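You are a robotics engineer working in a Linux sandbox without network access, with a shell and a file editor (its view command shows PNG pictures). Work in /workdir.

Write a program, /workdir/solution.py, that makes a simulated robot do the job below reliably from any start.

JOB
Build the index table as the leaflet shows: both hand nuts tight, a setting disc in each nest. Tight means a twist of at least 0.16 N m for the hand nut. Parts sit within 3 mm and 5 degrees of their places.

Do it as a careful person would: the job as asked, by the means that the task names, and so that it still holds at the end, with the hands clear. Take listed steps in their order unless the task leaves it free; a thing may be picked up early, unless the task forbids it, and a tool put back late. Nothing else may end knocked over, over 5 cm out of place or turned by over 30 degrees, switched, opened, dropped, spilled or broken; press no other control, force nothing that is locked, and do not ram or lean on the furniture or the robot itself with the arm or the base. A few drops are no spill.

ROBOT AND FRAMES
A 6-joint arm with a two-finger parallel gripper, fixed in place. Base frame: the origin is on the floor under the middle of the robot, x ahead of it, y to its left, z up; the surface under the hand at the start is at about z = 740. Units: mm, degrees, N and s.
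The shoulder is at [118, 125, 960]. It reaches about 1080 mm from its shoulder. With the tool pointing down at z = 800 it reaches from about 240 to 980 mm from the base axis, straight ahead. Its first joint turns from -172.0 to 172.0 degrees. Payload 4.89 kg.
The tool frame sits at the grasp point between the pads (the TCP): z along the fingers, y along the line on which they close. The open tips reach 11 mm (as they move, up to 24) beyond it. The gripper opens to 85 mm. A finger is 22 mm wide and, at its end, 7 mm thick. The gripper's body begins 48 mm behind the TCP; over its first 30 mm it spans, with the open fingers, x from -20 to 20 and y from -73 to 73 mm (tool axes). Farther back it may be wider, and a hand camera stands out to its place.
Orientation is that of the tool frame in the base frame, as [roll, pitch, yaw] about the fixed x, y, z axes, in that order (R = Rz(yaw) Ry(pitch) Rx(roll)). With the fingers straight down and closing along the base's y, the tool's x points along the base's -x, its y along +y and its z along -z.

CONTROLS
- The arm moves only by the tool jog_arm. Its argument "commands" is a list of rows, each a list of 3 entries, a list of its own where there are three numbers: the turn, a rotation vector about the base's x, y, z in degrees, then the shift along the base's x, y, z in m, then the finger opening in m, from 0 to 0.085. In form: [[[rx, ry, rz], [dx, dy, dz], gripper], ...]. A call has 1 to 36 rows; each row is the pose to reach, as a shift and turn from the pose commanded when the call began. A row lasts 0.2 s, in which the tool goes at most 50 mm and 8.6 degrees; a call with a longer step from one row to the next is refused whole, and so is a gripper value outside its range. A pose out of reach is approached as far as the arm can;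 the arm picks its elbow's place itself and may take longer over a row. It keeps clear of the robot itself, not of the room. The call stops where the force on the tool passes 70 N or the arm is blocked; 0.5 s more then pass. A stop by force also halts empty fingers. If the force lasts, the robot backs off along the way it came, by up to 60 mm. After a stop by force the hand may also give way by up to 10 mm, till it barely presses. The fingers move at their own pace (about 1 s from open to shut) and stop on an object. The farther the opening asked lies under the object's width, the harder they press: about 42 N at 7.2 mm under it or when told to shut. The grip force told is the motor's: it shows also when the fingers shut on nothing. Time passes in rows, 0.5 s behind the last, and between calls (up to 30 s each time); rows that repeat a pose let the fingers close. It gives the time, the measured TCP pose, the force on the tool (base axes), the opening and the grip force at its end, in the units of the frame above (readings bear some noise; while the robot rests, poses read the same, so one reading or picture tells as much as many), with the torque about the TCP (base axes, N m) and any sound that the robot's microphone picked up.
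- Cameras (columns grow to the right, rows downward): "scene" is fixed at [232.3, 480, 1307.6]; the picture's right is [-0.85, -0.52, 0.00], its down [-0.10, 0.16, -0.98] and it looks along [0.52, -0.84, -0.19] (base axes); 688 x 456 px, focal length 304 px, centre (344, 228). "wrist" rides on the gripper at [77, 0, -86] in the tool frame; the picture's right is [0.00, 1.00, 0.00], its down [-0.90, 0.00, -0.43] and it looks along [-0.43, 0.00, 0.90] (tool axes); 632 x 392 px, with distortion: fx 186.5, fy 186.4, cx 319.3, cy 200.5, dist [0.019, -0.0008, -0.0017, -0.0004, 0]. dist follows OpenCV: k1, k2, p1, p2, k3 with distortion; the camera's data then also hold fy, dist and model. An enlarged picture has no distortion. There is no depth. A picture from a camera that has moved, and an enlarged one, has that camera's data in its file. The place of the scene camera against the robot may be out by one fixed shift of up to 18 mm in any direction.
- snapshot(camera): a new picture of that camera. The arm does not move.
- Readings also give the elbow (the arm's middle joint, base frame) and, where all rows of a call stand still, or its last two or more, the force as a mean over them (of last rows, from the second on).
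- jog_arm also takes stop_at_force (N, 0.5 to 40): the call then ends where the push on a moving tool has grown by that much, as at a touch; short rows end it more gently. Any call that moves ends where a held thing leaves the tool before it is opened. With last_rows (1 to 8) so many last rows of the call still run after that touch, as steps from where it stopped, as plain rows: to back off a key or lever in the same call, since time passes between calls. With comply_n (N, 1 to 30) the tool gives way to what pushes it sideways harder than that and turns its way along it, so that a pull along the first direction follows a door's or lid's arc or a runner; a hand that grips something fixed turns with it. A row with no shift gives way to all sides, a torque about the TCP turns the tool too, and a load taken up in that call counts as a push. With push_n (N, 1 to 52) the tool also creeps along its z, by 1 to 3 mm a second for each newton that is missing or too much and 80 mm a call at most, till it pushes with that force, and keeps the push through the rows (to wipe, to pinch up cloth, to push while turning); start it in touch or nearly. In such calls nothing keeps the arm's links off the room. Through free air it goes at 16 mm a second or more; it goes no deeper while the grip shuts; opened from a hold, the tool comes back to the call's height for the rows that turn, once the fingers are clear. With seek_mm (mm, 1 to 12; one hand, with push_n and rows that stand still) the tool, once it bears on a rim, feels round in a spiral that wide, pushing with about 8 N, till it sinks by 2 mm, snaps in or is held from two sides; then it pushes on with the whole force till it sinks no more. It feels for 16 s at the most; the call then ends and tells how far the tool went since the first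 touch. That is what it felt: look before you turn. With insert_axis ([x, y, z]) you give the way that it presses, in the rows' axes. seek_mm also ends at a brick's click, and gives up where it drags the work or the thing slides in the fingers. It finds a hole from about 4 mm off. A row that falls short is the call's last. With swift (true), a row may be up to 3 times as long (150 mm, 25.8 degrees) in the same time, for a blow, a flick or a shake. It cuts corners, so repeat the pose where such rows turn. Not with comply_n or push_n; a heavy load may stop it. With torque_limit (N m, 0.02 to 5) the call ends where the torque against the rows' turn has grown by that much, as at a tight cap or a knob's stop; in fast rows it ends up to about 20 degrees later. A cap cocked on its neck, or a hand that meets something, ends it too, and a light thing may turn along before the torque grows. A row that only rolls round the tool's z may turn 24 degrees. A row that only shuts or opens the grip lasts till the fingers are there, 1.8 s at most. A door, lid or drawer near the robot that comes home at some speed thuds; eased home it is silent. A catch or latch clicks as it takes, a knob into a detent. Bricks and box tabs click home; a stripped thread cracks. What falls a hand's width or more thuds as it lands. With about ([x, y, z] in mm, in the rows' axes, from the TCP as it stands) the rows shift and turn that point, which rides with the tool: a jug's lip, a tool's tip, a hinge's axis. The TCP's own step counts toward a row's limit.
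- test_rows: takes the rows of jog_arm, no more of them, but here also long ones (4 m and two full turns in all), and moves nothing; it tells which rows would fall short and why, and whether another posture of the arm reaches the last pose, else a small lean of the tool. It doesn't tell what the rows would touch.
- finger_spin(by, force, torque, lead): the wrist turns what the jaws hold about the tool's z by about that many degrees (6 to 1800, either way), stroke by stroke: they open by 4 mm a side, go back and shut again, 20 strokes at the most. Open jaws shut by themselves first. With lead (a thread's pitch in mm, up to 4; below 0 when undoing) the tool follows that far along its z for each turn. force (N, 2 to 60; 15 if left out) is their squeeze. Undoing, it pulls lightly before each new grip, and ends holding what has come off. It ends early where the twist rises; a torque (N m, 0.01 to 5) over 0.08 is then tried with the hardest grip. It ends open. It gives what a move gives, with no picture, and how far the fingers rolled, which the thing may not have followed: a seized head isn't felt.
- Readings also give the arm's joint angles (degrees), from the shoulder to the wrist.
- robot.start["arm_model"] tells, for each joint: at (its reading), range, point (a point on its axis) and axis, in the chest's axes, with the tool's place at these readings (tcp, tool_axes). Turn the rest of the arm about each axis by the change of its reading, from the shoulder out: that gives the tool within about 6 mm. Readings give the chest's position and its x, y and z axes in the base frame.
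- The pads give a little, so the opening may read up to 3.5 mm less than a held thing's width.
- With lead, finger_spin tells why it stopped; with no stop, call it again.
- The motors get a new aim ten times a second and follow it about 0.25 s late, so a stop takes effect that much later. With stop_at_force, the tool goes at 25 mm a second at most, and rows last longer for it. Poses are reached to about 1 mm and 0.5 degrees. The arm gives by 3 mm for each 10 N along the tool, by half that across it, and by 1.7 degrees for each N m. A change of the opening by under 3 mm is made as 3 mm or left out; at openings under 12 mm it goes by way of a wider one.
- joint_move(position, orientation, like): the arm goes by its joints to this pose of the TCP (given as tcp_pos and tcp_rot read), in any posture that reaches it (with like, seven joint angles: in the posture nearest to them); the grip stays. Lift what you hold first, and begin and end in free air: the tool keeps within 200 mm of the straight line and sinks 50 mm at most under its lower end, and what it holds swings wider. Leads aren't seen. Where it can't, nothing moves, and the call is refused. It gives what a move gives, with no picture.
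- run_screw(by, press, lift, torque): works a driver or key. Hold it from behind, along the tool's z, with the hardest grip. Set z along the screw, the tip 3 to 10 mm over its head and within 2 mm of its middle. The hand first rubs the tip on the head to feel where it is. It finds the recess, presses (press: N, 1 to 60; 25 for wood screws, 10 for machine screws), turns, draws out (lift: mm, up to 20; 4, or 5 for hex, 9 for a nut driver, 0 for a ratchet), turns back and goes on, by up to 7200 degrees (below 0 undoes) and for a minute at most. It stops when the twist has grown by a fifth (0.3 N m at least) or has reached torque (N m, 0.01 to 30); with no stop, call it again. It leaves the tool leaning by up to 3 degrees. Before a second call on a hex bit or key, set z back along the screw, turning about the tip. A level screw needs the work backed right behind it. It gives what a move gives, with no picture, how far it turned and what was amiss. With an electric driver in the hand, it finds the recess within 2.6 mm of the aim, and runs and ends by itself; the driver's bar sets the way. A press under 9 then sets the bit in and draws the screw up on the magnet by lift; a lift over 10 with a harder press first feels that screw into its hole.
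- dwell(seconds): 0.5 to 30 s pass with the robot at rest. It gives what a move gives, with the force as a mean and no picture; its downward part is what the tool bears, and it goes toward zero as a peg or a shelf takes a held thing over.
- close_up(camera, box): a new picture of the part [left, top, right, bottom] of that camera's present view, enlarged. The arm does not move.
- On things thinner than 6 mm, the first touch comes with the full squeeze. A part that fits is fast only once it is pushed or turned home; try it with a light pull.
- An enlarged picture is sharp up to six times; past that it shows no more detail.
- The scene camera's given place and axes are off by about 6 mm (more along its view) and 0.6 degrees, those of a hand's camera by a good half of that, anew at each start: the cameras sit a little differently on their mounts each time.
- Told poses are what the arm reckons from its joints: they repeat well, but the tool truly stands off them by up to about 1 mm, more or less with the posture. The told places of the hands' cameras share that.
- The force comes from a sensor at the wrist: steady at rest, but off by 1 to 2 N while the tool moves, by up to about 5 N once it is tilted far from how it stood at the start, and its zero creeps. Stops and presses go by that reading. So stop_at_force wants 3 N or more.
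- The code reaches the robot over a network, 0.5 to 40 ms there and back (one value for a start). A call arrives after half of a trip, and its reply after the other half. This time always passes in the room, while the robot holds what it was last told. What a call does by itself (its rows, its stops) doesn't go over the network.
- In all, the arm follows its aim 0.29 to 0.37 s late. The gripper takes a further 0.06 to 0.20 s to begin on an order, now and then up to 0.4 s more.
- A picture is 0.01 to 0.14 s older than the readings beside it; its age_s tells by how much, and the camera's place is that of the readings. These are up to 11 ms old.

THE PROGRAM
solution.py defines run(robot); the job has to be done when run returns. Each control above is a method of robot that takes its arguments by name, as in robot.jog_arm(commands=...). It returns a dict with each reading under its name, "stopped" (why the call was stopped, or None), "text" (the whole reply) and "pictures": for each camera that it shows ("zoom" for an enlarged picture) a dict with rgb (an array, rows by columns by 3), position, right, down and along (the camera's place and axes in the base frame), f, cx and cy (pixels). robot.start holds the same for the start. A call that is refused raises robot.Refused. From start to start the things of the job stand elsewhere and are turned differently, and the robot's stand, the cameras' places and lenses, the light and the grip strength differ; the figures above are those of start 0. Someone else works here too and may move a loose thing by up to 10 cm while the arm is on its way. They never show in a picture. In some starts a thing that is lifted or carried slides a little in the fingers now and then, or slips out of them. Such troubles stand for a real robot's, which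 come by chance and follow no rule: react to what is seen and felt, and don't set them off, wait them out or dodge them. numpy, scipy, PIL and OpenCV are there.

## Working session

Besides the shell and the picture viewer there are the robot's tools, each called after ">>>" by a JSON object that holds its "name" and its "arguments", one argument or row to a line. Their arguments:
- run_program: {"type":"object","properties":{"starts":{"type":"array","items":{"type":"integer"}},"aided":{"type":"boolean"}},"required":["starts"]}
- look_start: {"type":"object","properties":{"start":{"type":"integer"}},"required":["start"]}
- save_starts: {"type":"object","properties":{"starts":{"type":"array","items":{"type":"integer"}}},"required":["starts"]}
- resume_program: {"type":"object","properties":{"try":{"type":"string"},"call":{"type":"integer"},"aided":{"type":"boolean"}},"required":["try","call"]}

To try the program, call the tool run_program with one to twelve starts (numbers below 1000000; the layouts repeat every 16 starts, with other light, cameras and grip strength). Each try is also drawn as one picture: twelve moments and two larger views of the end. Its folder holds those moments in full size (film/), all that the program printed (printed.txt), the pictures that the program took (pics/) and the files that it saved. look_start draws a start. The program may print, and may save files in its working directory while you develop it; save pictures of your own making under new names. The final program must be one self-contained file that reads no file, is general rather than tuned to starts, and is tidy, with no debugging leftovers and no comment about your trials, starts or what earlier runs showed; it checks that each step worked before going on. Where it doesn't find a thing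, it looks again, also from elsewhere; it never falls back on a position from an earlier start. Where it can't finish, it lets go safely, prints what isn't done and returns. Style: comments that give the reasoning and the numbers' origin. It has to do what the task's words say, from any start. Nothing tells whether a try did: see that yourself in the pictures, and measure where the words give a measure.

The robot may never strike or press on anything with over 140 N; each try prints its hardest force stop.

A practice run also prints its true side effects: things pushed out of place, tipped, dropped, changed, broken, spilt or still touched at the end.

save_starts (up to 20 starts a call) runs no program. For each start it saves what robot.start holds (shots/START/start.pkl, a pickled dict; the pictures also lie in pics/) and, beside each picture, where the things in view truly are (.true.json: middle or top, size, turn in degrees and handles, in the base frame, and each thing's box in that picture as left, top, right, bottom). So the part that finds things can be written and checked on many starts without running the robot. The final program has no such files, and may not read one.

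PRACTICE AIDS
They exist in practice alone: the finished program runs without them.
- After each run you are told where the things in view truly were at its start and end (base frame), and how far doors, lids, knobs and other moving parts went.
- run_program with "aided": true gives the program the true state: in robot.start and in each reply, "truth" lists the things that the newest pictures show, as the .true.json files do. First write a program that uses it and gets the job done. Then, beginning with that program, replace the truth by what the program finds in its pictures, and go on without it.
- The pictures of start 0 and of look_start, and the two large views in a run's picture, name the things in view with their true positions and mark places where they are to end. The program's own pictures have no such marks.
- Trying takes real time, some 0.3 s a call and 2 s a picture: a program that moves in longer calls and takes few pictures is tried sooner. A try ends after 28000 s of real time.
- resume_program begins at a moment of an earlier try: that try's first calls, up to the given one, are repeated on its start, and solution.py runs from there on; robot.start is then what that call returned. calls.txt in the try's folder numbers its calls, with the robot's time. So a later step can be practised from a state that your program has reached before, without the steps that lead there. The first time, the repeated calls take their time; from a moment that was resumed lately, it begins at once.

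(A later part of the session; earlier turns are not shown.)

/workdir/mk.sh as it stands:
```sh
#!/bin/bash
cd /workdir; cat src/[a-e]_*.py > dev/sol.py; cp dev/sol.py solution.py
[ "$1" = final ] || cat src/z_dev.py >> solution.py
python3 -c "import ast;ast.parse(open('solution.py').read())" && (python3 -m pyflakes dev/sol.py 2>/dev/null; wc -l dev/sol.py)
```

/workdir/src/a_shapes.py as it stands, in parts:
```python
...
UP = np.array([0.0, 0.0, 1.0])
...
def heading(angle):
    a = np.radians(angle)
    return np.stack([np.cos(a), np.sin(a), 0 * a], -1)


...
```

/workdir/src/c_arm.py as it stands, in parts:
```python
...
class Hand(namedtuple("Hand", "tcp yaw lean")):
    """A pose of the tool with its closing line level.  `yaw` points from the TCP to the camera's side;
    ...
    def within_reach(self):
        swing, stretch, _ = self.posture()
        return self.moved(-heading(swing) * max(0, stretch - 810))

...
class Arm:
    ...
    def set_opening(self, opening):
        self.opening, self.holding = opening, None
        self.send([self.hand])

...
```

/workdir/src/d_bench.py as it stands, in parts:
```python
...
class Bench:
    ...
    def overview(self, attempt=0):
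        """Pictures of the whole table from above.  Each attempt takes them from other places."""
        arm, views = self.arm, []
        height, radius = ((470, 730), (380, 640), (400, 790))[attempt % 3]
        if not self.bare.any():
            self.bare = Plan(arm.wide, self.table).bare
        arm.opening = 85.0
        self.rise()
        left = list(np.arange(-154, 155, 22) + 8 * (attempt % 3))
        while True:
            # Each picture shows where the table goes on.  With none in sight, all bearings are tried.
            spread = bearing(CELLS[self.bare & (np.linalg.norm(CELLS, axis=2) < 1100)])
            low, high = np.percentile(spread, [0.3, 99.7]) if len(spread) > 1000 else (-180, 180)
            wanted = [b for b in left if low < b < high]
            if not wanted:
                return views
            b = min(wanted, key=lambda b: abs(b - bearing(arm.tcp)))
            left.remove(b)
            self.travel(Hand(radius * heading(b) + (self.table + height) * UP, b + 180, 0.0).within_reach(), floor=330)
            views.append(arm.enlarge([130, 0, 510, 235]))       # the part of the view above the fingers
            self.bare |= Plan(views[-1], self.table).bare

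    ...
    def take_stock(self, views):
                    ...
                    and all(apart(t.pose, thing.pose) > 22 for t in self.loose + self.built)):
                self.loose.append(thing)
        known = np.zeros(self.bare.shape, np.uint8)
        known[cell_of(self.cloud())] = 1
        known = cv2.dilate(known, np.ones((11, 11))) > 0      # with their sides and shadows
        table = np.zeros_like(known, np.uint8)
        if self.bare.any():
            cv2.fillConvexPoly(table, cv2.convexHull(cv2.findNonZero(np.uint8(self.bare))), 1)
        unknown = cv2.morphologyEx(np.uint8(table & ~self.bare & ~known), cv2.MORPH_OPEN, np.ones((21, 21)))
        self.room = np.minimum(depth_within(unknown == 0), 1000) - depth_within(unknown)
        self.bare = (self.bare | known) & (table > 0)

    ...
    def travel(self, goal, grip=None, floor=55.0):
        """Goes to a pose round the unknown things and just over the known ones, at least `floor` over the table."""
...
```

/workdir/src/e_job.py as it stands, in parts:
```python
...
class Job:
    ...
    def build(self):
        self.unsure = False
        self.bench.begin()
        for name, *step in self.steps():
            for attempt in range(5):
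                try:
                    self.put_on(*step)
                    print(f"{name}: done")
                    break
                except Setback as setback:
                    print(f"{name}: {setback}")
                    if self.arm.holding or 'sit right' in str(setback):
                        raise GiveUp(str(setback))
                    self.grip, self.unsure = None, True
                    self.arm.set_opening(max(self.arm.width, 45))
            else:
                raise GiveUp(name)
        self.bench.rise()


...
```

View /workdir/pics/leaflet.png

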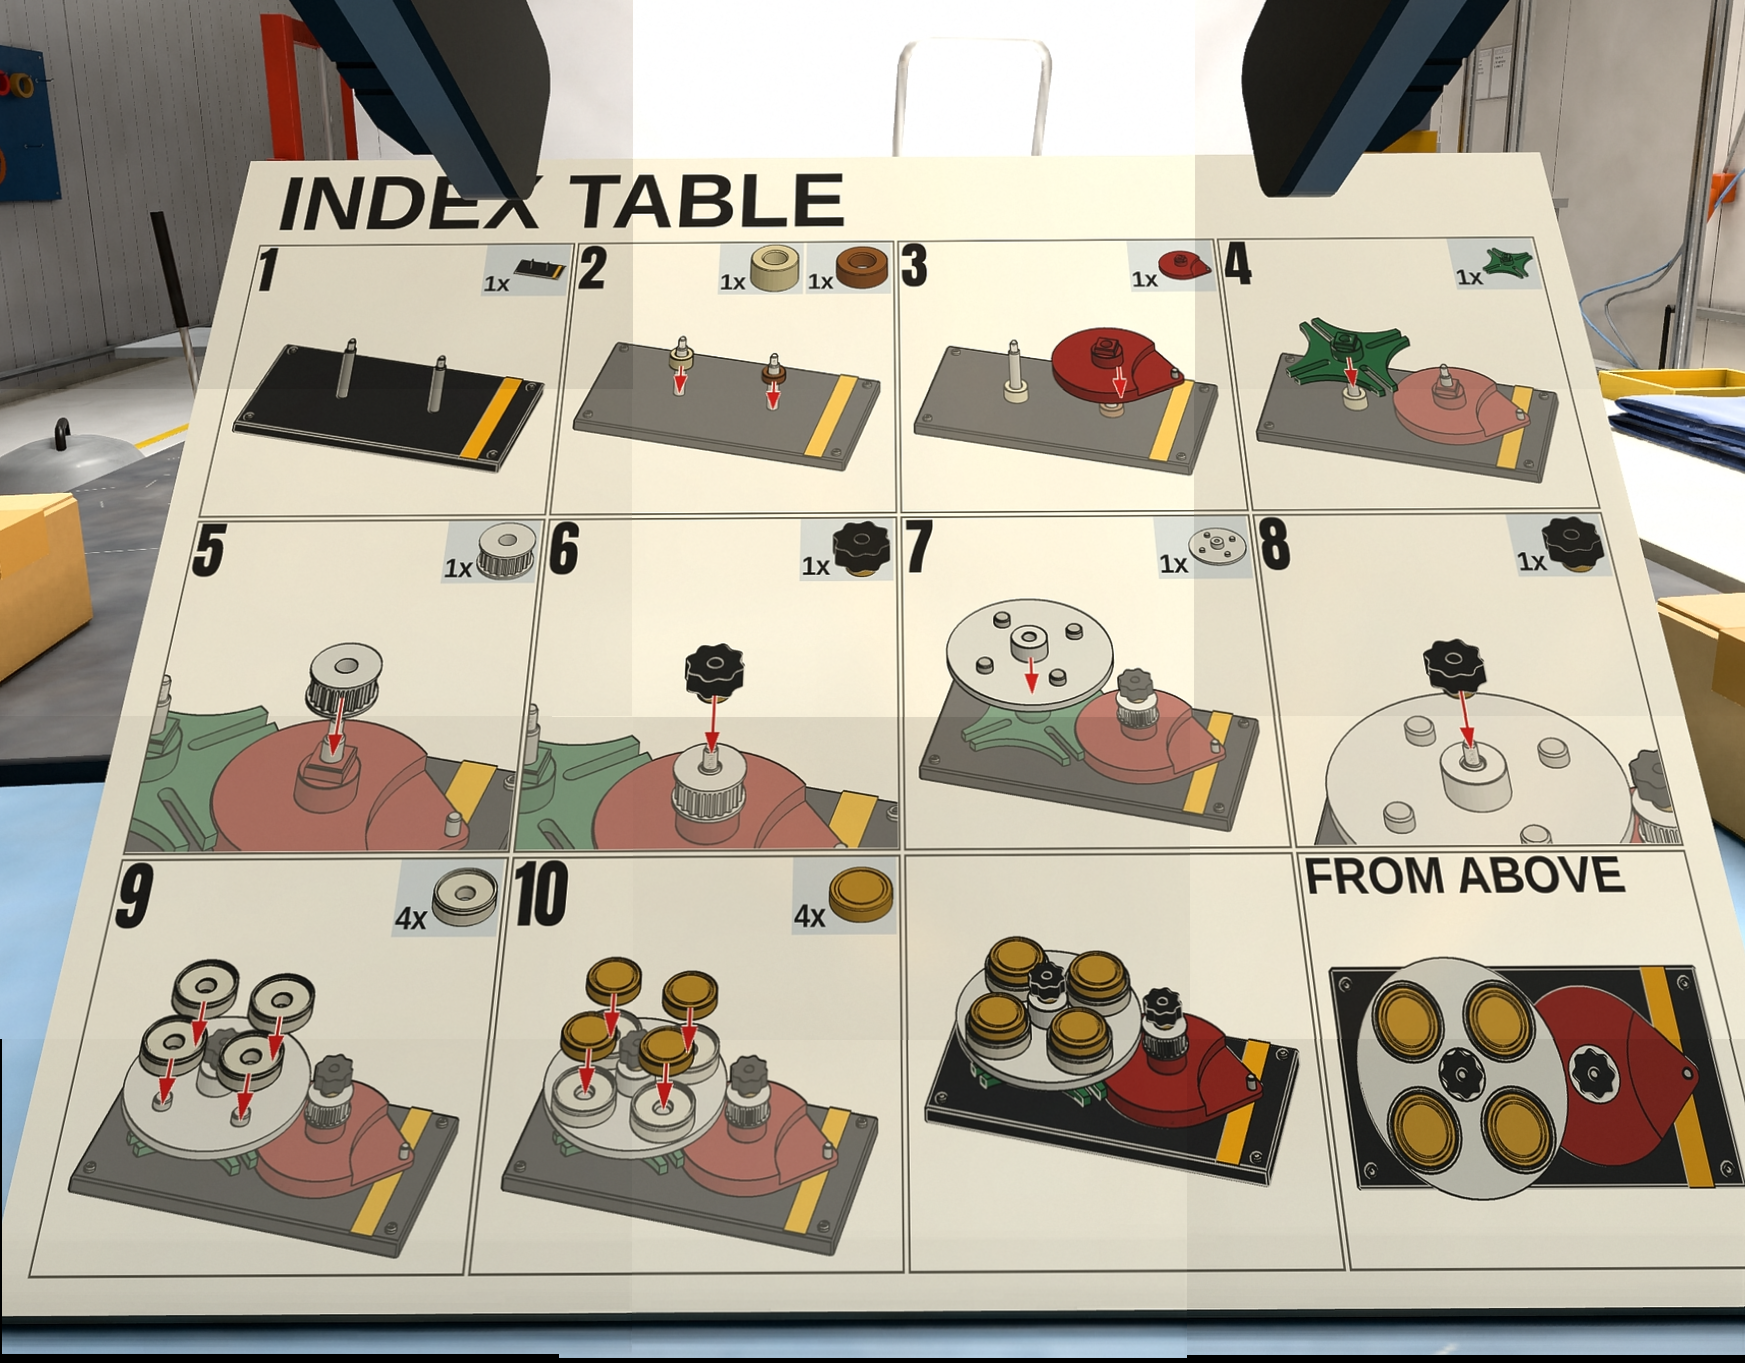

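```bash
cd /workdir; sed -n '301,$p' runs/015_start3/dev.txt | grep -v 'picture\|tighten n\|<tighten n=1' | cut -c1-170 | sed 's/<put_on//; s/ r=\[[^]]*\]//; s/ T=\[[^]]*\]//; s/  */ /g' | grep -v 'inspect n=\|pick n=4\|check_bed' | head -130
```

```text
#243 t=417.4 tighten n=7 p=[ 421.9 -469.9 850. ] y=140.3 l=0.1 e=[-0. 0.1 -0.7] F=[0.4, -0.3, 0.0] w=44.7 
#244 t=419.0 tighten n=5 p=[ 421.9 -470. 849.9] y=-107.2 l=0.1 e=[-0. 0. -0.8] F=[0.3, 0.2, -0.1] w=44.7 
#246 t=423.3 tighten n=14 p=[ 422.1 -470. 849.6] y=95.3 l=0.0 e=[ 0.2 -0. -0.7] F=[0.7, -0.6, 0.2] w=31.5 in row 12: the
#251 t=429.0 set_opening<release n=1 p=[ 422. -470. 849.6] y=126.4 l=0.1 e=[ 0. -0. 0.] F=[0.2, 0.1, 0.2] w=43.5 
 locate inspect hand nut q=0.91 x [ 422.61 -470.54 823.96 54.43 0. 0. ] d [ 0.28 -0.31 0. 3.85] free q=0.91 [-0.09 0.12 0.27 0.02 -0.01 -0. ]
>>> hand nut on the star post: done
#255 t=435.7 travel<pick n=14 p=[ 665.6 -339.6 811.3] y=150.0 l=0.0 e=[ 0.5 -0.3 -0.7] F=[0.0, -0.2, -0.1] w=85.2 
 locate pick disc nest q=0.70 x [ 665.67 -338.28 740.96 0. 0. 0. ] d [0.56 1.07 0. 0. ] free q=0.71 [ 0.32 -0.21 -0.58 0. -0.17 -0.26]
#258 t=439.0 pick n=6 p=[ 665.8 -338.5 764.3] y=150.0 l=0.0 e=[ 0.1 -0.2 0.2] F=[0.2, -0.3, 0.1] w=75.3 
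 locate pick disc nest q=0.72 x [ 665.48 -338.45 740.96 0. 0. 0. ] d [-0.2 -0.17 0. 0. ] free q=0.76 [ 0.32 -0.17 -0.28 0. -0.19 -0.44]
 fit pick disc nest q=0.72 x [ 665.76 -338.41 740.71 0. 0. 0. ] d [ 0.19 -0.04 -0.25 0. 0. 0. ]
#260 t=441.1 set_opening<pick n=1 p=[ 665.8 -338.6 764.6] y=150.0 l=0.0 e=[ 0.1 -0.2 0.4] F=[0.0, -0.1, 0.3] w=57.3 
#261 t=445.4 travel<carry n=18 p=[ 416.8 -418.2 851.8] y=120.1 l=0.3 e=[-0.6 0.4 -0. ] F=[0.3, 0.4, -0.7] w=57.3 
 locate check_grip disc nest q=0.70 x [ 417. -417.59 827.91 -29.7 0.01 -0.22] d [0.17 0.49 0. 0. ] free q=0.69 [ 0.13 -0.32 -0.31 0. -0.53 0.06]
#264 t=446.6 thread_on n=2 p=[ 417.3 -419. 840.9] y=120.1 l=0.3 e=[0.1 0.1 0.1] F=[0.2, 0.0, -0.3] w=57.3 
#265 t=448.2 lower<thread_on n=4 p=[ 417.4 -419.2 829.4] y=120.1 l=0.3 e=[ 0.2 -0.1 2.1] F=[0.5, 0.2, -0.1] w=57.3 in row 4: th
#266 t=449.6 set_opening<release n=1 p=[ 417.4 -419.1 829.5] y=119.9 l=0.2 e=[0. 0.1 0.1] F=[0.4, -0.1, 0.4] w=68.4 
 locate inspect disc nest q=0.80 x [ 417.84 -418.72 805.96 0. 0. 0. ] d [ 0.5 -0.25 0. 0. ] free q=0.79 [ 0.2 -0.27 -0.45 0. -0.29 -0.36]
>>> disc nest 1: done
#270 t=455.6 travel<pick n=15 p=[ 749.2 -408.6 811.9] y=142.5 l=0.0 e=[ 0. 0.3 -0.1] F=[-0.2, 0.0, 0.0] w=85.2 
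 locate pick disc nest q=0.72 x [ 749.92 -409.08 740.96 0. 0. 0. ] d [ 0.75 -0.15 0. 0. ] free q=0.72 [ 0.27 -0.19 -0.55 0. -0.08 -0.24]
#273 t=458.9 pick n=6 p=[ 749.6 -409. 764.3] y=142.5 l=0.0 e=[-0.3 0.1 0.2] F=[0.5, 0.0, 0.2] w=74.4 
 locate pick disc nest q=0.76 x [ 749.97 -409.17 740.96 0. 0. 0. ] d [ 0.05 -0.09 0. 0. ] free q=0.78 [ 0.42 -0.31 -0.52 0. -0.19 -0.52]
 fit pick disc nest q=0.72 x [ 750.05 -409.22 740.66 0. 0. 0. ] d [ 0.11 -0.1 -0.29 0. 0. 0. ]
#275 t=461.0 set_opening<pick n=1 p=[ 749.6 -408.9 764.5] y=142.5 l=0.1 e=[-0.2 0.2 0.3] F=[0.4, 0.3, 0.2] w=57.3 
#276 t=466.5 travel<carry n=24 p=[ 370.3 -475.3 851.6] y=172.6 l=0.2 e=[ 0.3 -0.2 -0.2] F=[0.6, 0.1, -0.6] w=57.3 
 locate check_grip disc nest q=0.72 x [ 370.89 -475.17 827.76 30. 0.21 0.07] d [0.07 0.11 0. 0. ] free q=0.74 [ 0.36 -0.03 -0.27 0. -0.07 -0.51]
#279 t=467.6 thread_on n=2 p=[ 370.5 -475.5 841. ] y=172.6 l=0.2 e=[ 0.6 -0.2 0.2] F=[0.4, -0.2, -0.5] w=57.3 
#280 t=469.0 lower<thread_on n=4 p=[ 369.9 -475.6 829.1] y=172.6 l=0.2 e=[-0. -0.3 1.8] F=[-1.1, 0.4, 3.6] w=57.3 
#281 t=470.6 set_opening<release n=1 p=[ 370. -475.7 826.8] y=172.6 l=0.2 e=[ 0.1 -0.3 -1.1] F=[-0.1, -0.2, 0.2] w=68.7 
 locate inspect disc nest q=0.71 x [ 370.6 -476.01 805.96 0. 0. 0. ] d [ 0.03 -0.79 0. 0. ] free q=0.72 [ 0.31 -0.09 -0.45 0. -0.26 -0.4 ]
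>>> disc nest 2: done
#285 t=477.8 travel<pick n=20 p=[ 765.3 -120. 811.6] y=157.5 l=0.0 e=[ 0.1 0.2 -0.4] F=[0.3, 0.2, -0.4] w=85.2 
 locate pick disc nest q=0.70 x [ 765.91 -119.23 740.96 0. 0. 0. ] d [0.74 0.95 0. 0. ] free q=0.71 [ 0.21 -0.1 -0.39 0. -0.04 -0.15]
#288 t=481.1 pick n=6 p=[ 765.8 -119.5 764.7] y=157.5 l=0.0 e=[-0.1 -0.3 0.6] F=[0.2, 0.3, 0.1] w=74.7 
 locate pick disc nest q=0.74 x [ 765.79 -119.35 740.96 0. 0. 0. ] d [-0.11 -0.12 0. 0. ] free q=0.72 [ 0.21 -0.09 -0.36 0. -0.01 -0.11]
 fit pick disc nest q=0.71 x [ 766.01 -119.36 740.64 0. 0. 0. ] d [ 0.16 -0.07 -0.31 0. 0. 0. ]
#290 t=483.3 set_opening<pick n=1 p=[ 765.7 -119.4 764.1] y=157.4 l=-0.1 e=[-0.2 -0.1 -0.2] F=[0.1, -0.1, 0.0] w=57.3 
#291 t=490.2 travel<carry n=31 p=[ 427.3 -521.5 851.5] y=112.3 l=-0.2 e=[0.1 0.2 0.1] F=[0.3, -0.3, -0.2] w=57.3 
 locate check_grip disc nest q=0.74 x [ 427.67 -521.57 828.04 -44.9 -0.09 -0.04] d [0.25 0.21 0. 0. ] free q=0.77 [ 0.14 -0.22 -0.11 0. -0.55 -0.4 ]
#294 t=491.4 thread_on n=2 p=[ 426.7 -521.7 840.3] y=112.3 l=-0.2 e=[-0.3 0.3 -0.1] F=[0.4, 0.1, -0.2] w=57.3 
#295 t=492.8 lower<thread_on n=3 p=[ 427. -522. 828.8] y=112.3 l=-0.2 e=[ 0. -0. 1.9] F=[0.2, 0.0, 0.6] w=57.3 in row 3: th
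#296 t=494.2 set_opening<release n=1 p=[ 427. -521.9 828.8] y=112.4 l=0.1 e=[0. 0.1 0. ] F=[0.4, 0.1, 0.3] w=68.4 
 locate inspect disc nest q=0.79 x [ 427.46 -521.4 805.96 0. 0. 0. ] d [0.15 0.59 0. 0. ] free q=0.81 [ 0.19 -0.36 -0.6 0. -0.11 -0.42]
>>> disc nest 3: done
#300 t=501.6 travel<pick n=21 p=[ 905.8 -205.6 811.8] y=157.5 l=0.0 e=[-0.6 0.1 -0.2] F=[0.4, 0.3, -0.1] w=85.2 
 locate pick disc nest q=0.72 x [ 907.35 -206. 740.96 0. 0. 0. ] d [ 0.99 -0.25 0. 0. ] free q=0.72 [ 0.24 -0.09 -0.4 0. -0.03 -0.19]
#303 t=504.9 pick n=6 p=[ 907.5 -206.2 763.8] y=157.5 l=0.0 e=[ 0.2 -0.2 -0.3] F=[-0.3, 0.3, 0.4] w=74.4 
 locate pick disc nest q=0.74 x [ 907.43 -205.85 740.96 0. 0. 0. ] d [0.08 0.15 0. 0. ] free q=0.75 [ 0.36 -0.13 -0.43 0. -0.19 -0.27]
 fit pick disc nest q=0.74 x [ 907.51 -206. 740.7 0. 0. 0. ] d [ 0.12 -0.08 -0.25 0. 0. 0. ]
#305 t=506.8 set_opening<pick n=1 p=[ 907.5 -206.2 764. ] y=157.6 l=0.0 e=[ 0.1 -0.1 -0. ] F=[0.1, 0.2, 0.0] w=57.3 
#306 t=513.5 travel<carry n=30 p=[ 474.3 -465.4 851.4] y=172.7 l=0.0 e=[ 0.1 -0.1 0.1] F=[0.0, 0.2, -0.2] w=57.3 
 locate check_grip disc nest q=0.74 x [ 474.33 -465.22 828.1 14.8 0.03 0.2 ] d [0.18 0.16 0. 0. ] free q=0.74 [ 0.09 0.1 -0.04 0. 0.54 -0.13]
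#309 t=514.7 thread_on n=2 p=[ 474.3 -465.6 840.2] y=172.7 l=0.0 e=[ 0.3 -0.2 -0.1] F=[-0.1, 0.1, -0.2] w=57.3 
#310 t=515.9 lower<thread_on n=3 p=[ 474.2 -465.9 828.7] y=172.7 l=0.0 e=[ 0.2 -0.5 1.9] F=[2.0, 0.7, 3.8] w=57.3 
#311 t=517.7 set_opening<release n=1 p=[ 474.3 -464.9 826.9] y=172.6 l=0.1 e=[ 0.2 0.7 -0.5] F=[0.0, 0.1, -0.1] w=68.4 
 locate inspect disc nest q=0.72 x [ 473.94 -465.71 805.96 0. 0. 0. ] d [-0.15 -0.47 0. 0. ] free q=0.75 [ 0.26 -0.06 -0.45 0. -0.02 -0.04]
>>> disc nest 4: done
#315 t=525.7 travel<pick n=24 p=[ 99.8 -593.4 807.5] y=82.5 l=0.0 e=[-0.2 0.4 -0.5] F=[0.4, 0.1, -0.2] w=85.2 
 locate pick setting disc q=0.83 x [ 99.38 -594.3 740.96 0. 0. 0. ] d [-0.63 -0.49 0. 0. ] free q=0.87 [-0. -0.19 -0.47 0. 0.03 -0.09]
#318 t=528.8 pick n=5 p=[ 99.5 -594.6 767.3] y=82.5 l=0.0 e=[ 0.1 -0.3 -0.1] F=[0.3, 0.3, -0.1] w=68.4 
 locate pick setting disc q=0.86 x [ 99.59 -594.28 740.96 0. 0. 0. ] d [0.22 0.02 0. 0. ] free q=0.85 [-0.01 -0.15 -0.18 0. -0.08 0.02]
 fit pick setting disc q=0.88 x [ 99.42 -594.44 740.65 0. 0. 0. ] d [-0.06 -0.15 -0.31 0. 0. 0. ]
#320 t=531.0 set_opening<pick n=1 p=[ 99.5 -594.6 767.5] y=82.5 l=-0.0 e=[ 0.1 -0.2 0.1] F=[0.2, 0.0, 0.0] w=49.5 
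#321 t=536.3 travel<carry n=23 p=[ 417.9 -417.7 862.7] y=112.6 l=-0.0 e=[ 0.5 0.9 -0.1] F=[0.3, 0.6, -0.5] w=49.5 
 locate check_grip setting disc q=0.87 x [ 418.05 -418.03 835.85 29.9 -0.15 -0.17] d [ 0.13 -0.4 0. 0. ] free q=0.84 [-0.02 -0.03 -0.01 0. -0.33 0.01]
#324 t=537.4 thread_on n=2 p=[ 416.6 -417.7 851.6] y=112.6 l=-0.0 e=[-0.7 0.5 -0.2] F=[0.8, 0.2, -0.8] w=49.5 
#325 t=538.6 lower<thread_on n=3 p=[ 417.4 -418.2 843.9] y=112.6 l=-0.0 e=[0.1 0. 1.6] F=[0.5, 1.0, 2.8] w=49.5 
#326 t=539.6 set_opening<release n=1 p=[ 417.5 -418.2 842.1] y=112.6 l=-0.1 e=[ 0.2 0. -0.8] F=[0.0, 0.0, -0.1] w=61.5 
 locate inspect setting disc q=0.87 x [ 418.16 -418.37 817.96 0. 0. 0. ] d [0.82 0.1 0. 0. ] free q=0.91 [ 0.07 -0.28 -0.69 0. 0.03 0.14]
>>> setting disc 1: done
#330 t=546.6 travel<pick n=18 p=[ 148.7 -762.9 807.5] y=90.0 l=0.0 e=[-0.3 -0.3 -0.5] F=[0.4, 0.6, -0.5] w=85.2 
 locate pick setting disc q=0.86 x [ 149.2 -762.86 740.96 0. 0. 0. ] d [ 0.21 -0.28 0. 0. ] free q=0.90 [ 0.03 -0.13 -0.33 0. 0.06 -0.13]
#333 t=549.8 pick n=5 p=[ 148.6 -762.8 766.8] y=90.0 l=0.0 e=[-0.6 0.1 -0.6] F=[0.1, 0.1, 0.3] w=68.4 
 locate pick setting disc q=0.88 x [ 149.13 -763.03 740.96 0. 0. 0. ] d [-0.07 -0.18 0. 0. ] free q=0.86 [ 0.01 -0.15 -0.2 0. -0.16 -0.03]
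 fit pick setting disc q=0.86 x [ 149.17 -762.94 740.89 0. 0. 0. ] d [ 0.01 0. -0.06 0. 0. 0. ]
#335 t=551.7 set_opening<pick n=1 p=[ 148.7 -762.8 767. ] y=90.1 l=-0.0 e=[-0.3 0. -0.2] F=[0.2, 0.3, 0.1] w=50.1 
#336 t=557.0 travel<carry n=23 p=[ 370.7 -475.4 862.5] y=165.2 l=-0.1 e=[ 0.3 -0.2 0.4] F=[0.2, 0.4, -0.4] w=50.1 
 locate check_grip setting disc q=0.73 x [ 370.72 -475.44 836.39 75. 0.12 0.07] d [-0.09 -0.06 0. 0. ] free q=0.75 [ 0.42 0.06 -0.7 0. 0.15 -0.03]
#339 t=558.2 thread_on n=2 p=[ 370.7 -475.4 851.1] y=165.2 l=-0.1 e=[ 0.2 -0.3 0. ] F=[0.2, 0.1, -0.6] w=50.1 
#340 t=559.7 lower<thread_on n=3 p=[ 370.3 -475.9 843.9] y=165.2 l=-0.1 e=[-0.2 -0.8 2.3] F=[0.1, 0.4, 0.6] w=50.1 in row 3: the f
#341 t=561.1 set_opening<release n=1 p=[ 370.5 -475.1 843.8] y=165.2 l=-0.0 e=[ 0.2 0.8 -0.1] F=[0.3, 0.3, -0.3] w=61.5 
 locate inspect setting disc q=0.87 x [ 371.02 -474.98 817.96 0. 0. 0. ] d [0.45 0.24 0. 0. ] free q=0.91 [ 0.29 -0.11 -0.69 0. -0.01 -0.1 ]
>>> setting disc 2: done
#345 t=568.3 travel<pick n=19 p=[ 280.8 -898.5 808.1] y=-135.0 l=10.0 e=[0.1 0.5 0.1] F=[0.1, 0.6, 0.0] w=85.2 
 locate pick setting disc q=0.86 x [ 280.92 -898.77 740.96 0. 0. 0. ] d [-0.67 -0.65 0. 0. ] free q=0.85 [ 0.16 0.06 -0.65 0. -0.13 -0.11]
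#348 t=571.4 pick n=5 p=[ 279.5 -899.7 766.3] y=-135.0 l=10.0 e=[-0.5 -0. 0.3] F=[0.5, 0.2, -0.1] w=68.4 
 locate pick setting disc q=0.83 x [ 281.06 -898.53 740.96 0. 0. 0. ] d [0.14 0.24 0. 0. ] free q=0.84 [ 0.14 0.15 -0.38 0. 0.03 0.05]
 fit pick setting disc q=0.82 x [ 281.01 -898.67 740.71 0. 0. 0. ] d [ 0.02 -0.02 -0.24 0. 0. 0. ]
#350 t=573.4 set_opening<pick n=1 p=[ 279.8 -900.1 766.4] y=-135.1 l=10.0 e=[-0. -0.4 0.3] F=[0.1, 0.2, 0.1] w=49.2 
#351 t=575.4 travel<carry n=7 p=[ 266.4 -855.9 794.6] y=-134.9 l=9.8 e=[ 0.2 0.4 -0. ] F=[0.2, 0.2, -0.4] w=49.2 
#352 t=577.8 bring_near n=7 p=[ 266.5 -856.5 766.4] y=-134.9 l=9.8 e=[ 0.3 -0.2 2.8] F=[0.2, 0.3, 0.1] w=49.2 in row 7: 
#353 t=579.0 set_opening<release n=1 p=[ 266.5 -856.5 766.4] y=-134.7 l=9.8 e=[0. 0. 0.] F=[0.3, 0.2, 0.3] w=62.4 
#354 t=583.8 travel<pick n=21 p=[ 267.7 -855.1 807.7] y=97.5 l=0.0 e=[-0.1 0.1 -0.3] F=[-0.2, 0.5, -0.5] w=85.2 
 locate pick setting disc q=0.84 x [ 268.08 -855.16 740.96 -0. 0. 0. ] d [0.27 0.01 0. 0. ] free q=0.87 [ 0.02 -0.14 -0.39 0. 0.06 -0.04]
#357 t=586.9 pick n=5 p=[ 267.6 -855. 767.4] y=97.5 l=0.0 e=[-0.5 0.2 0. ] F=[-0.1, 0.3, -0.2] w=68.4 
 locate pick setting disc q=0.87 x [ 268.03 -855.33 740.96 -0. 0. 0. ] d [-0.05 -0.17 0. 0. ] free q=0.85 [ 0.02 -0.11 -0.14 0. -0.11 -0.04]
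 fit pick setting disc q=0.86 x [ 268.06 -855.25 740.89 -0. 0. 0. ] d [ 0.01 -0. -0.06 0. 0. 0. ]
#359 t=588.8 set_opening<pick n=1 p=[ 267.6 -855. 767.7] y=97.4 l=-0.0 e=[-0.3 0.1 0.3] F=[0.1, 0.4, 0.0] w=49.5 
#360 t=594.1 travel<carry n=23 p=[ 427.5 -521.4 862.9] y=112.3 l=-0.1 e=[0.3 0.3 0.1] F=[0.1, 0.5, -0.9] w=49.5 
 locate check_grip setting disc q=0.86 x [ 427.81 -522.01 836.09 14.9 0.15 0.17] d [ 0.28 -0.4 0. 0. ] free q=0.86 [ 0.02 -0.04 -0.05 0. -0.07 -0. ]
#363 t=595.2 thread_on n=2 p=[ 427.5 -521.5 852. ] y=112.3 l=-0.1 e=[ 0.6 -0.2 0.2] F=[0.4, 0.4, -0.7] w=49.5 
#364 t=596.5 lower<thread_on n=3 p=[ 427.3 -522. 844.5] y=112.3 l=-0.1 e=[ 0.4 -0.7 2.2] F=[1.5, 0.3, 4.3] w=49.5 
#365 t=597.9 set_opening<release n=1 p=[ 427.1 -521.6 842.5] y=112.2 l=-0.1 e=[ 0. -0. -0.5] F=[0.1, 0.2, -0.1] w=61.5 
 locate inspect setting disc q=0.89 x [ 427.63 -521.76 817.96 0. 0. 0. ] d [0.31 0.23 0. 0. ] free q=0.93 [ 0.17 -0.24 -0.6 0. 0.13 -0.13]
>>> setting disc 3: done
#369 t=607.1 travel<pick n=28 p=[ 157.6 -906.8 807.6] y=-7.5 l=10.0 e=[-0.5 0.1 -0.4] F=[0.5, 0.8, -0.8] w=85.2 
 locate pick setting disc q=0.82 x [ 157.39 -907.41 740.96 0. 0. 0. ] d [ 0.52 -0.67 0. 0. ] free q=0.88 [-0.26 -0.08 -0.82 0. -0.22 0.14]
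#372 t=610.4 pick n=5 p=[ 158.6 -907.9 766. ] y=-7.5 l=10.0 e=[-0.1 -0.3 0. ] F=[0.2, 0.9, -0.2] w=68.4 
 locate pick setting disc q=0.81 x [ 157.61 -907.49 740.96 0. 0. 0. ] d [ 0.22 -0.08 0. 0. ] free q=0.80 [-0.11 0.04 -0.23 0. 0.21 -0.02]
 fit pick setting disc q=0.86 x [ 157.26 -907.47 740.36 0. 0. 0. ] d [-0.24 -0.02 -0.59 0. 0. 0. ]
#374 t=612.5 set_opening<pick n=1 p=[ 158.6 -907.8 766.3] y=-7.6 l=9.9 e=[-0. -0.1 0.3] F=[0.1, 0.1, 1.2] w=50.1 
#375 t=614.4 travel<carry n=6 p=[ 153.9 -874.4 794.2] y=-7.7 l=9.7 e=[ 0. 0.8 -0.7] F=[0.0, 0.0, -1.4] w=50.1 
#376 t=616.7 bring_near n=7 p=[ 153.7 -875.5 766.3] y=-7.7 l=9.7 e=[-0.2 -0.3 2.4] F=[0.1, 0.4, 0.1] w=50.1 in row 7: th
#377 t=617.9 set_opening<release n=1 p=[ 153.7 -875.5 766.2] y=-7.8 l=9.7 e=[ 0. 0. -0.1] F=[0.3, 0.5, -0.1] w=61.5 
#378 t=622.0 travel<pick n=17 p=[ 152.4 -875.7 808.1] y=90.0 l=0.0 e=[ 0.1 -0.4 0.1] F=[0.6, 0.2, -0.4] w=85.2 
 locate pick setting disc q=0.84 x [ 152.66 -875.28 740.96 -0. 0. 0. ] d [0.32 0.04 0. 0. ] free q=0.88 [ 0.04 -0.16 -0.41 0. 0.04 -0.13]
#381 t=625.0 pick n=5 p=[ 152.4 -875.6 767. ] y=90.0 l=0.0 e=[-0.3 -0.3 -0.4] F=[-0.1, 0.7, -0.1] w=68.4 
 locate pick setting disc q=0.84 x [ 152.71 -875.43 740.96 -0. 0. 0. ] d [ 0.05 -0.15 0. 0. ] free q=0.84 [ 0.02 -0.21 -0.27 0. -0.1 0.06]
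 fit pick setting disc q=0.86 x [ 152.69 -875.39 740.8 -0. 0. 0. ] d [ 0. -0.04 -0.15 0. 0. 0. ]
#383 t=627.2 set_opening<pick n=1 p=[ 152.4 -875.7 767.4] y=90.1 l=0.1 e=[-0.2 -0.3 0.1] F=[-0.1, 0.8, -0.1] w=50.1 
#384 t=634.1 travel<carry n=31 p=[ 474.4 -464.9 862.8] y=165.2 l=0.3 e=[0. 0.4 0.2] F=[0.1, 0.2, -0.6] w=50.1 
 locate check_grip setting disc q=0.78 x [ 474.75 -464.7 836.2 75. -0.05 -0.19] d [0.56 0.15 0. 0. ] free q=0.78 [ 0.01 -0.03 -0.02 0. -0.19 0.07]
#387 t=635.2 thread_on n=2 p=[ 473.4 -464.7 851.8] y=165.2 l=0.3 e=[-0.4 0.8 0.2] F=[-0.1, 0.4, -0.4] w=50.1 
#388 t=636.4 lower<thread_on n=3 p=[ 474.1 -466.1 843.8] y=165.2 l=0.3 e=[ 0.3 -0.6 1.7] F=[-0.1, 1.4, 4.5] w=50.1 
#389 t=638.0 set_opening<release n=1 p=[ 474.1 -466.2 843.8] y=165.2 l=0.4 e=[ 0.2 -0.5 1.1] F=[0.1, 0.6, 0.1] w=61.5 
 locate inspect setting disc q=0.93 x [ 473.79 -465.97 817.96 0. 0. 0. ] d [-0.3 -0.73 0. 0. ] free q=0.92 [ 0.36 -0.1 -0.61 0. 0.1 0.03]
>>> setting disc 4: done
#393 t=641.6 rise<build n=1 p=[ 474.1 -465.8 890.5] y=165.2 l=0.5 e=[-0.1 0.1 -0.5] F=[0.1, 0.2, -0.5] w=85.2 
```

```bash
cd /workdir; python3 - <<'E'
import re
p='src/d_bench.py'; s=open(p).read()
s=s.replace("height, radius = ((470, 730), (380, 640), (400, 790))[attempt % 3]","height, radius = ((450, 720), (380, 620), (380, 790))[attempt % 3]")
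s=s.replace("""            self.travel(Hand(radius * heading(b) + (self.table + height) * UP, b + 180, 0.0).within_reach(), floor=330)
""","""            # The picture's long side runs outward, across the table's whole depth.
            spot = radius * heading(b) + (self.table + height) * UP
            self.travel(Hand(spot + 50 * heading(b - 90), b - 90, 0.0).within_reach(), floor=330)
""")
s=s.replace("""        unknown = cv2.morphologyEx(np.uint8(table & ~self.bare & ~known), cv2.MORPH_OPEN, np.ones((21, 21)))
""","""        covered = np.uint8(table & ~self.bare & ~known)
        unknown = covered & cv2.dilate(cv2.erode(covered, np.ones((21, 21))), np.ones((41, 41)))     # over 50 mm wide
""")
open(p,'w').write(s)
p='src/e_job.py'; s=open(p).read()
s=s.replace("self.arm.set_opening(max(self.arm.width, 45))","self.arm.set_opening(min(85, max(self.arm.width, 45)))")
open(p,'w').write(s)
E
./mk.sh
```

```text
1174 dev/sol.py
```

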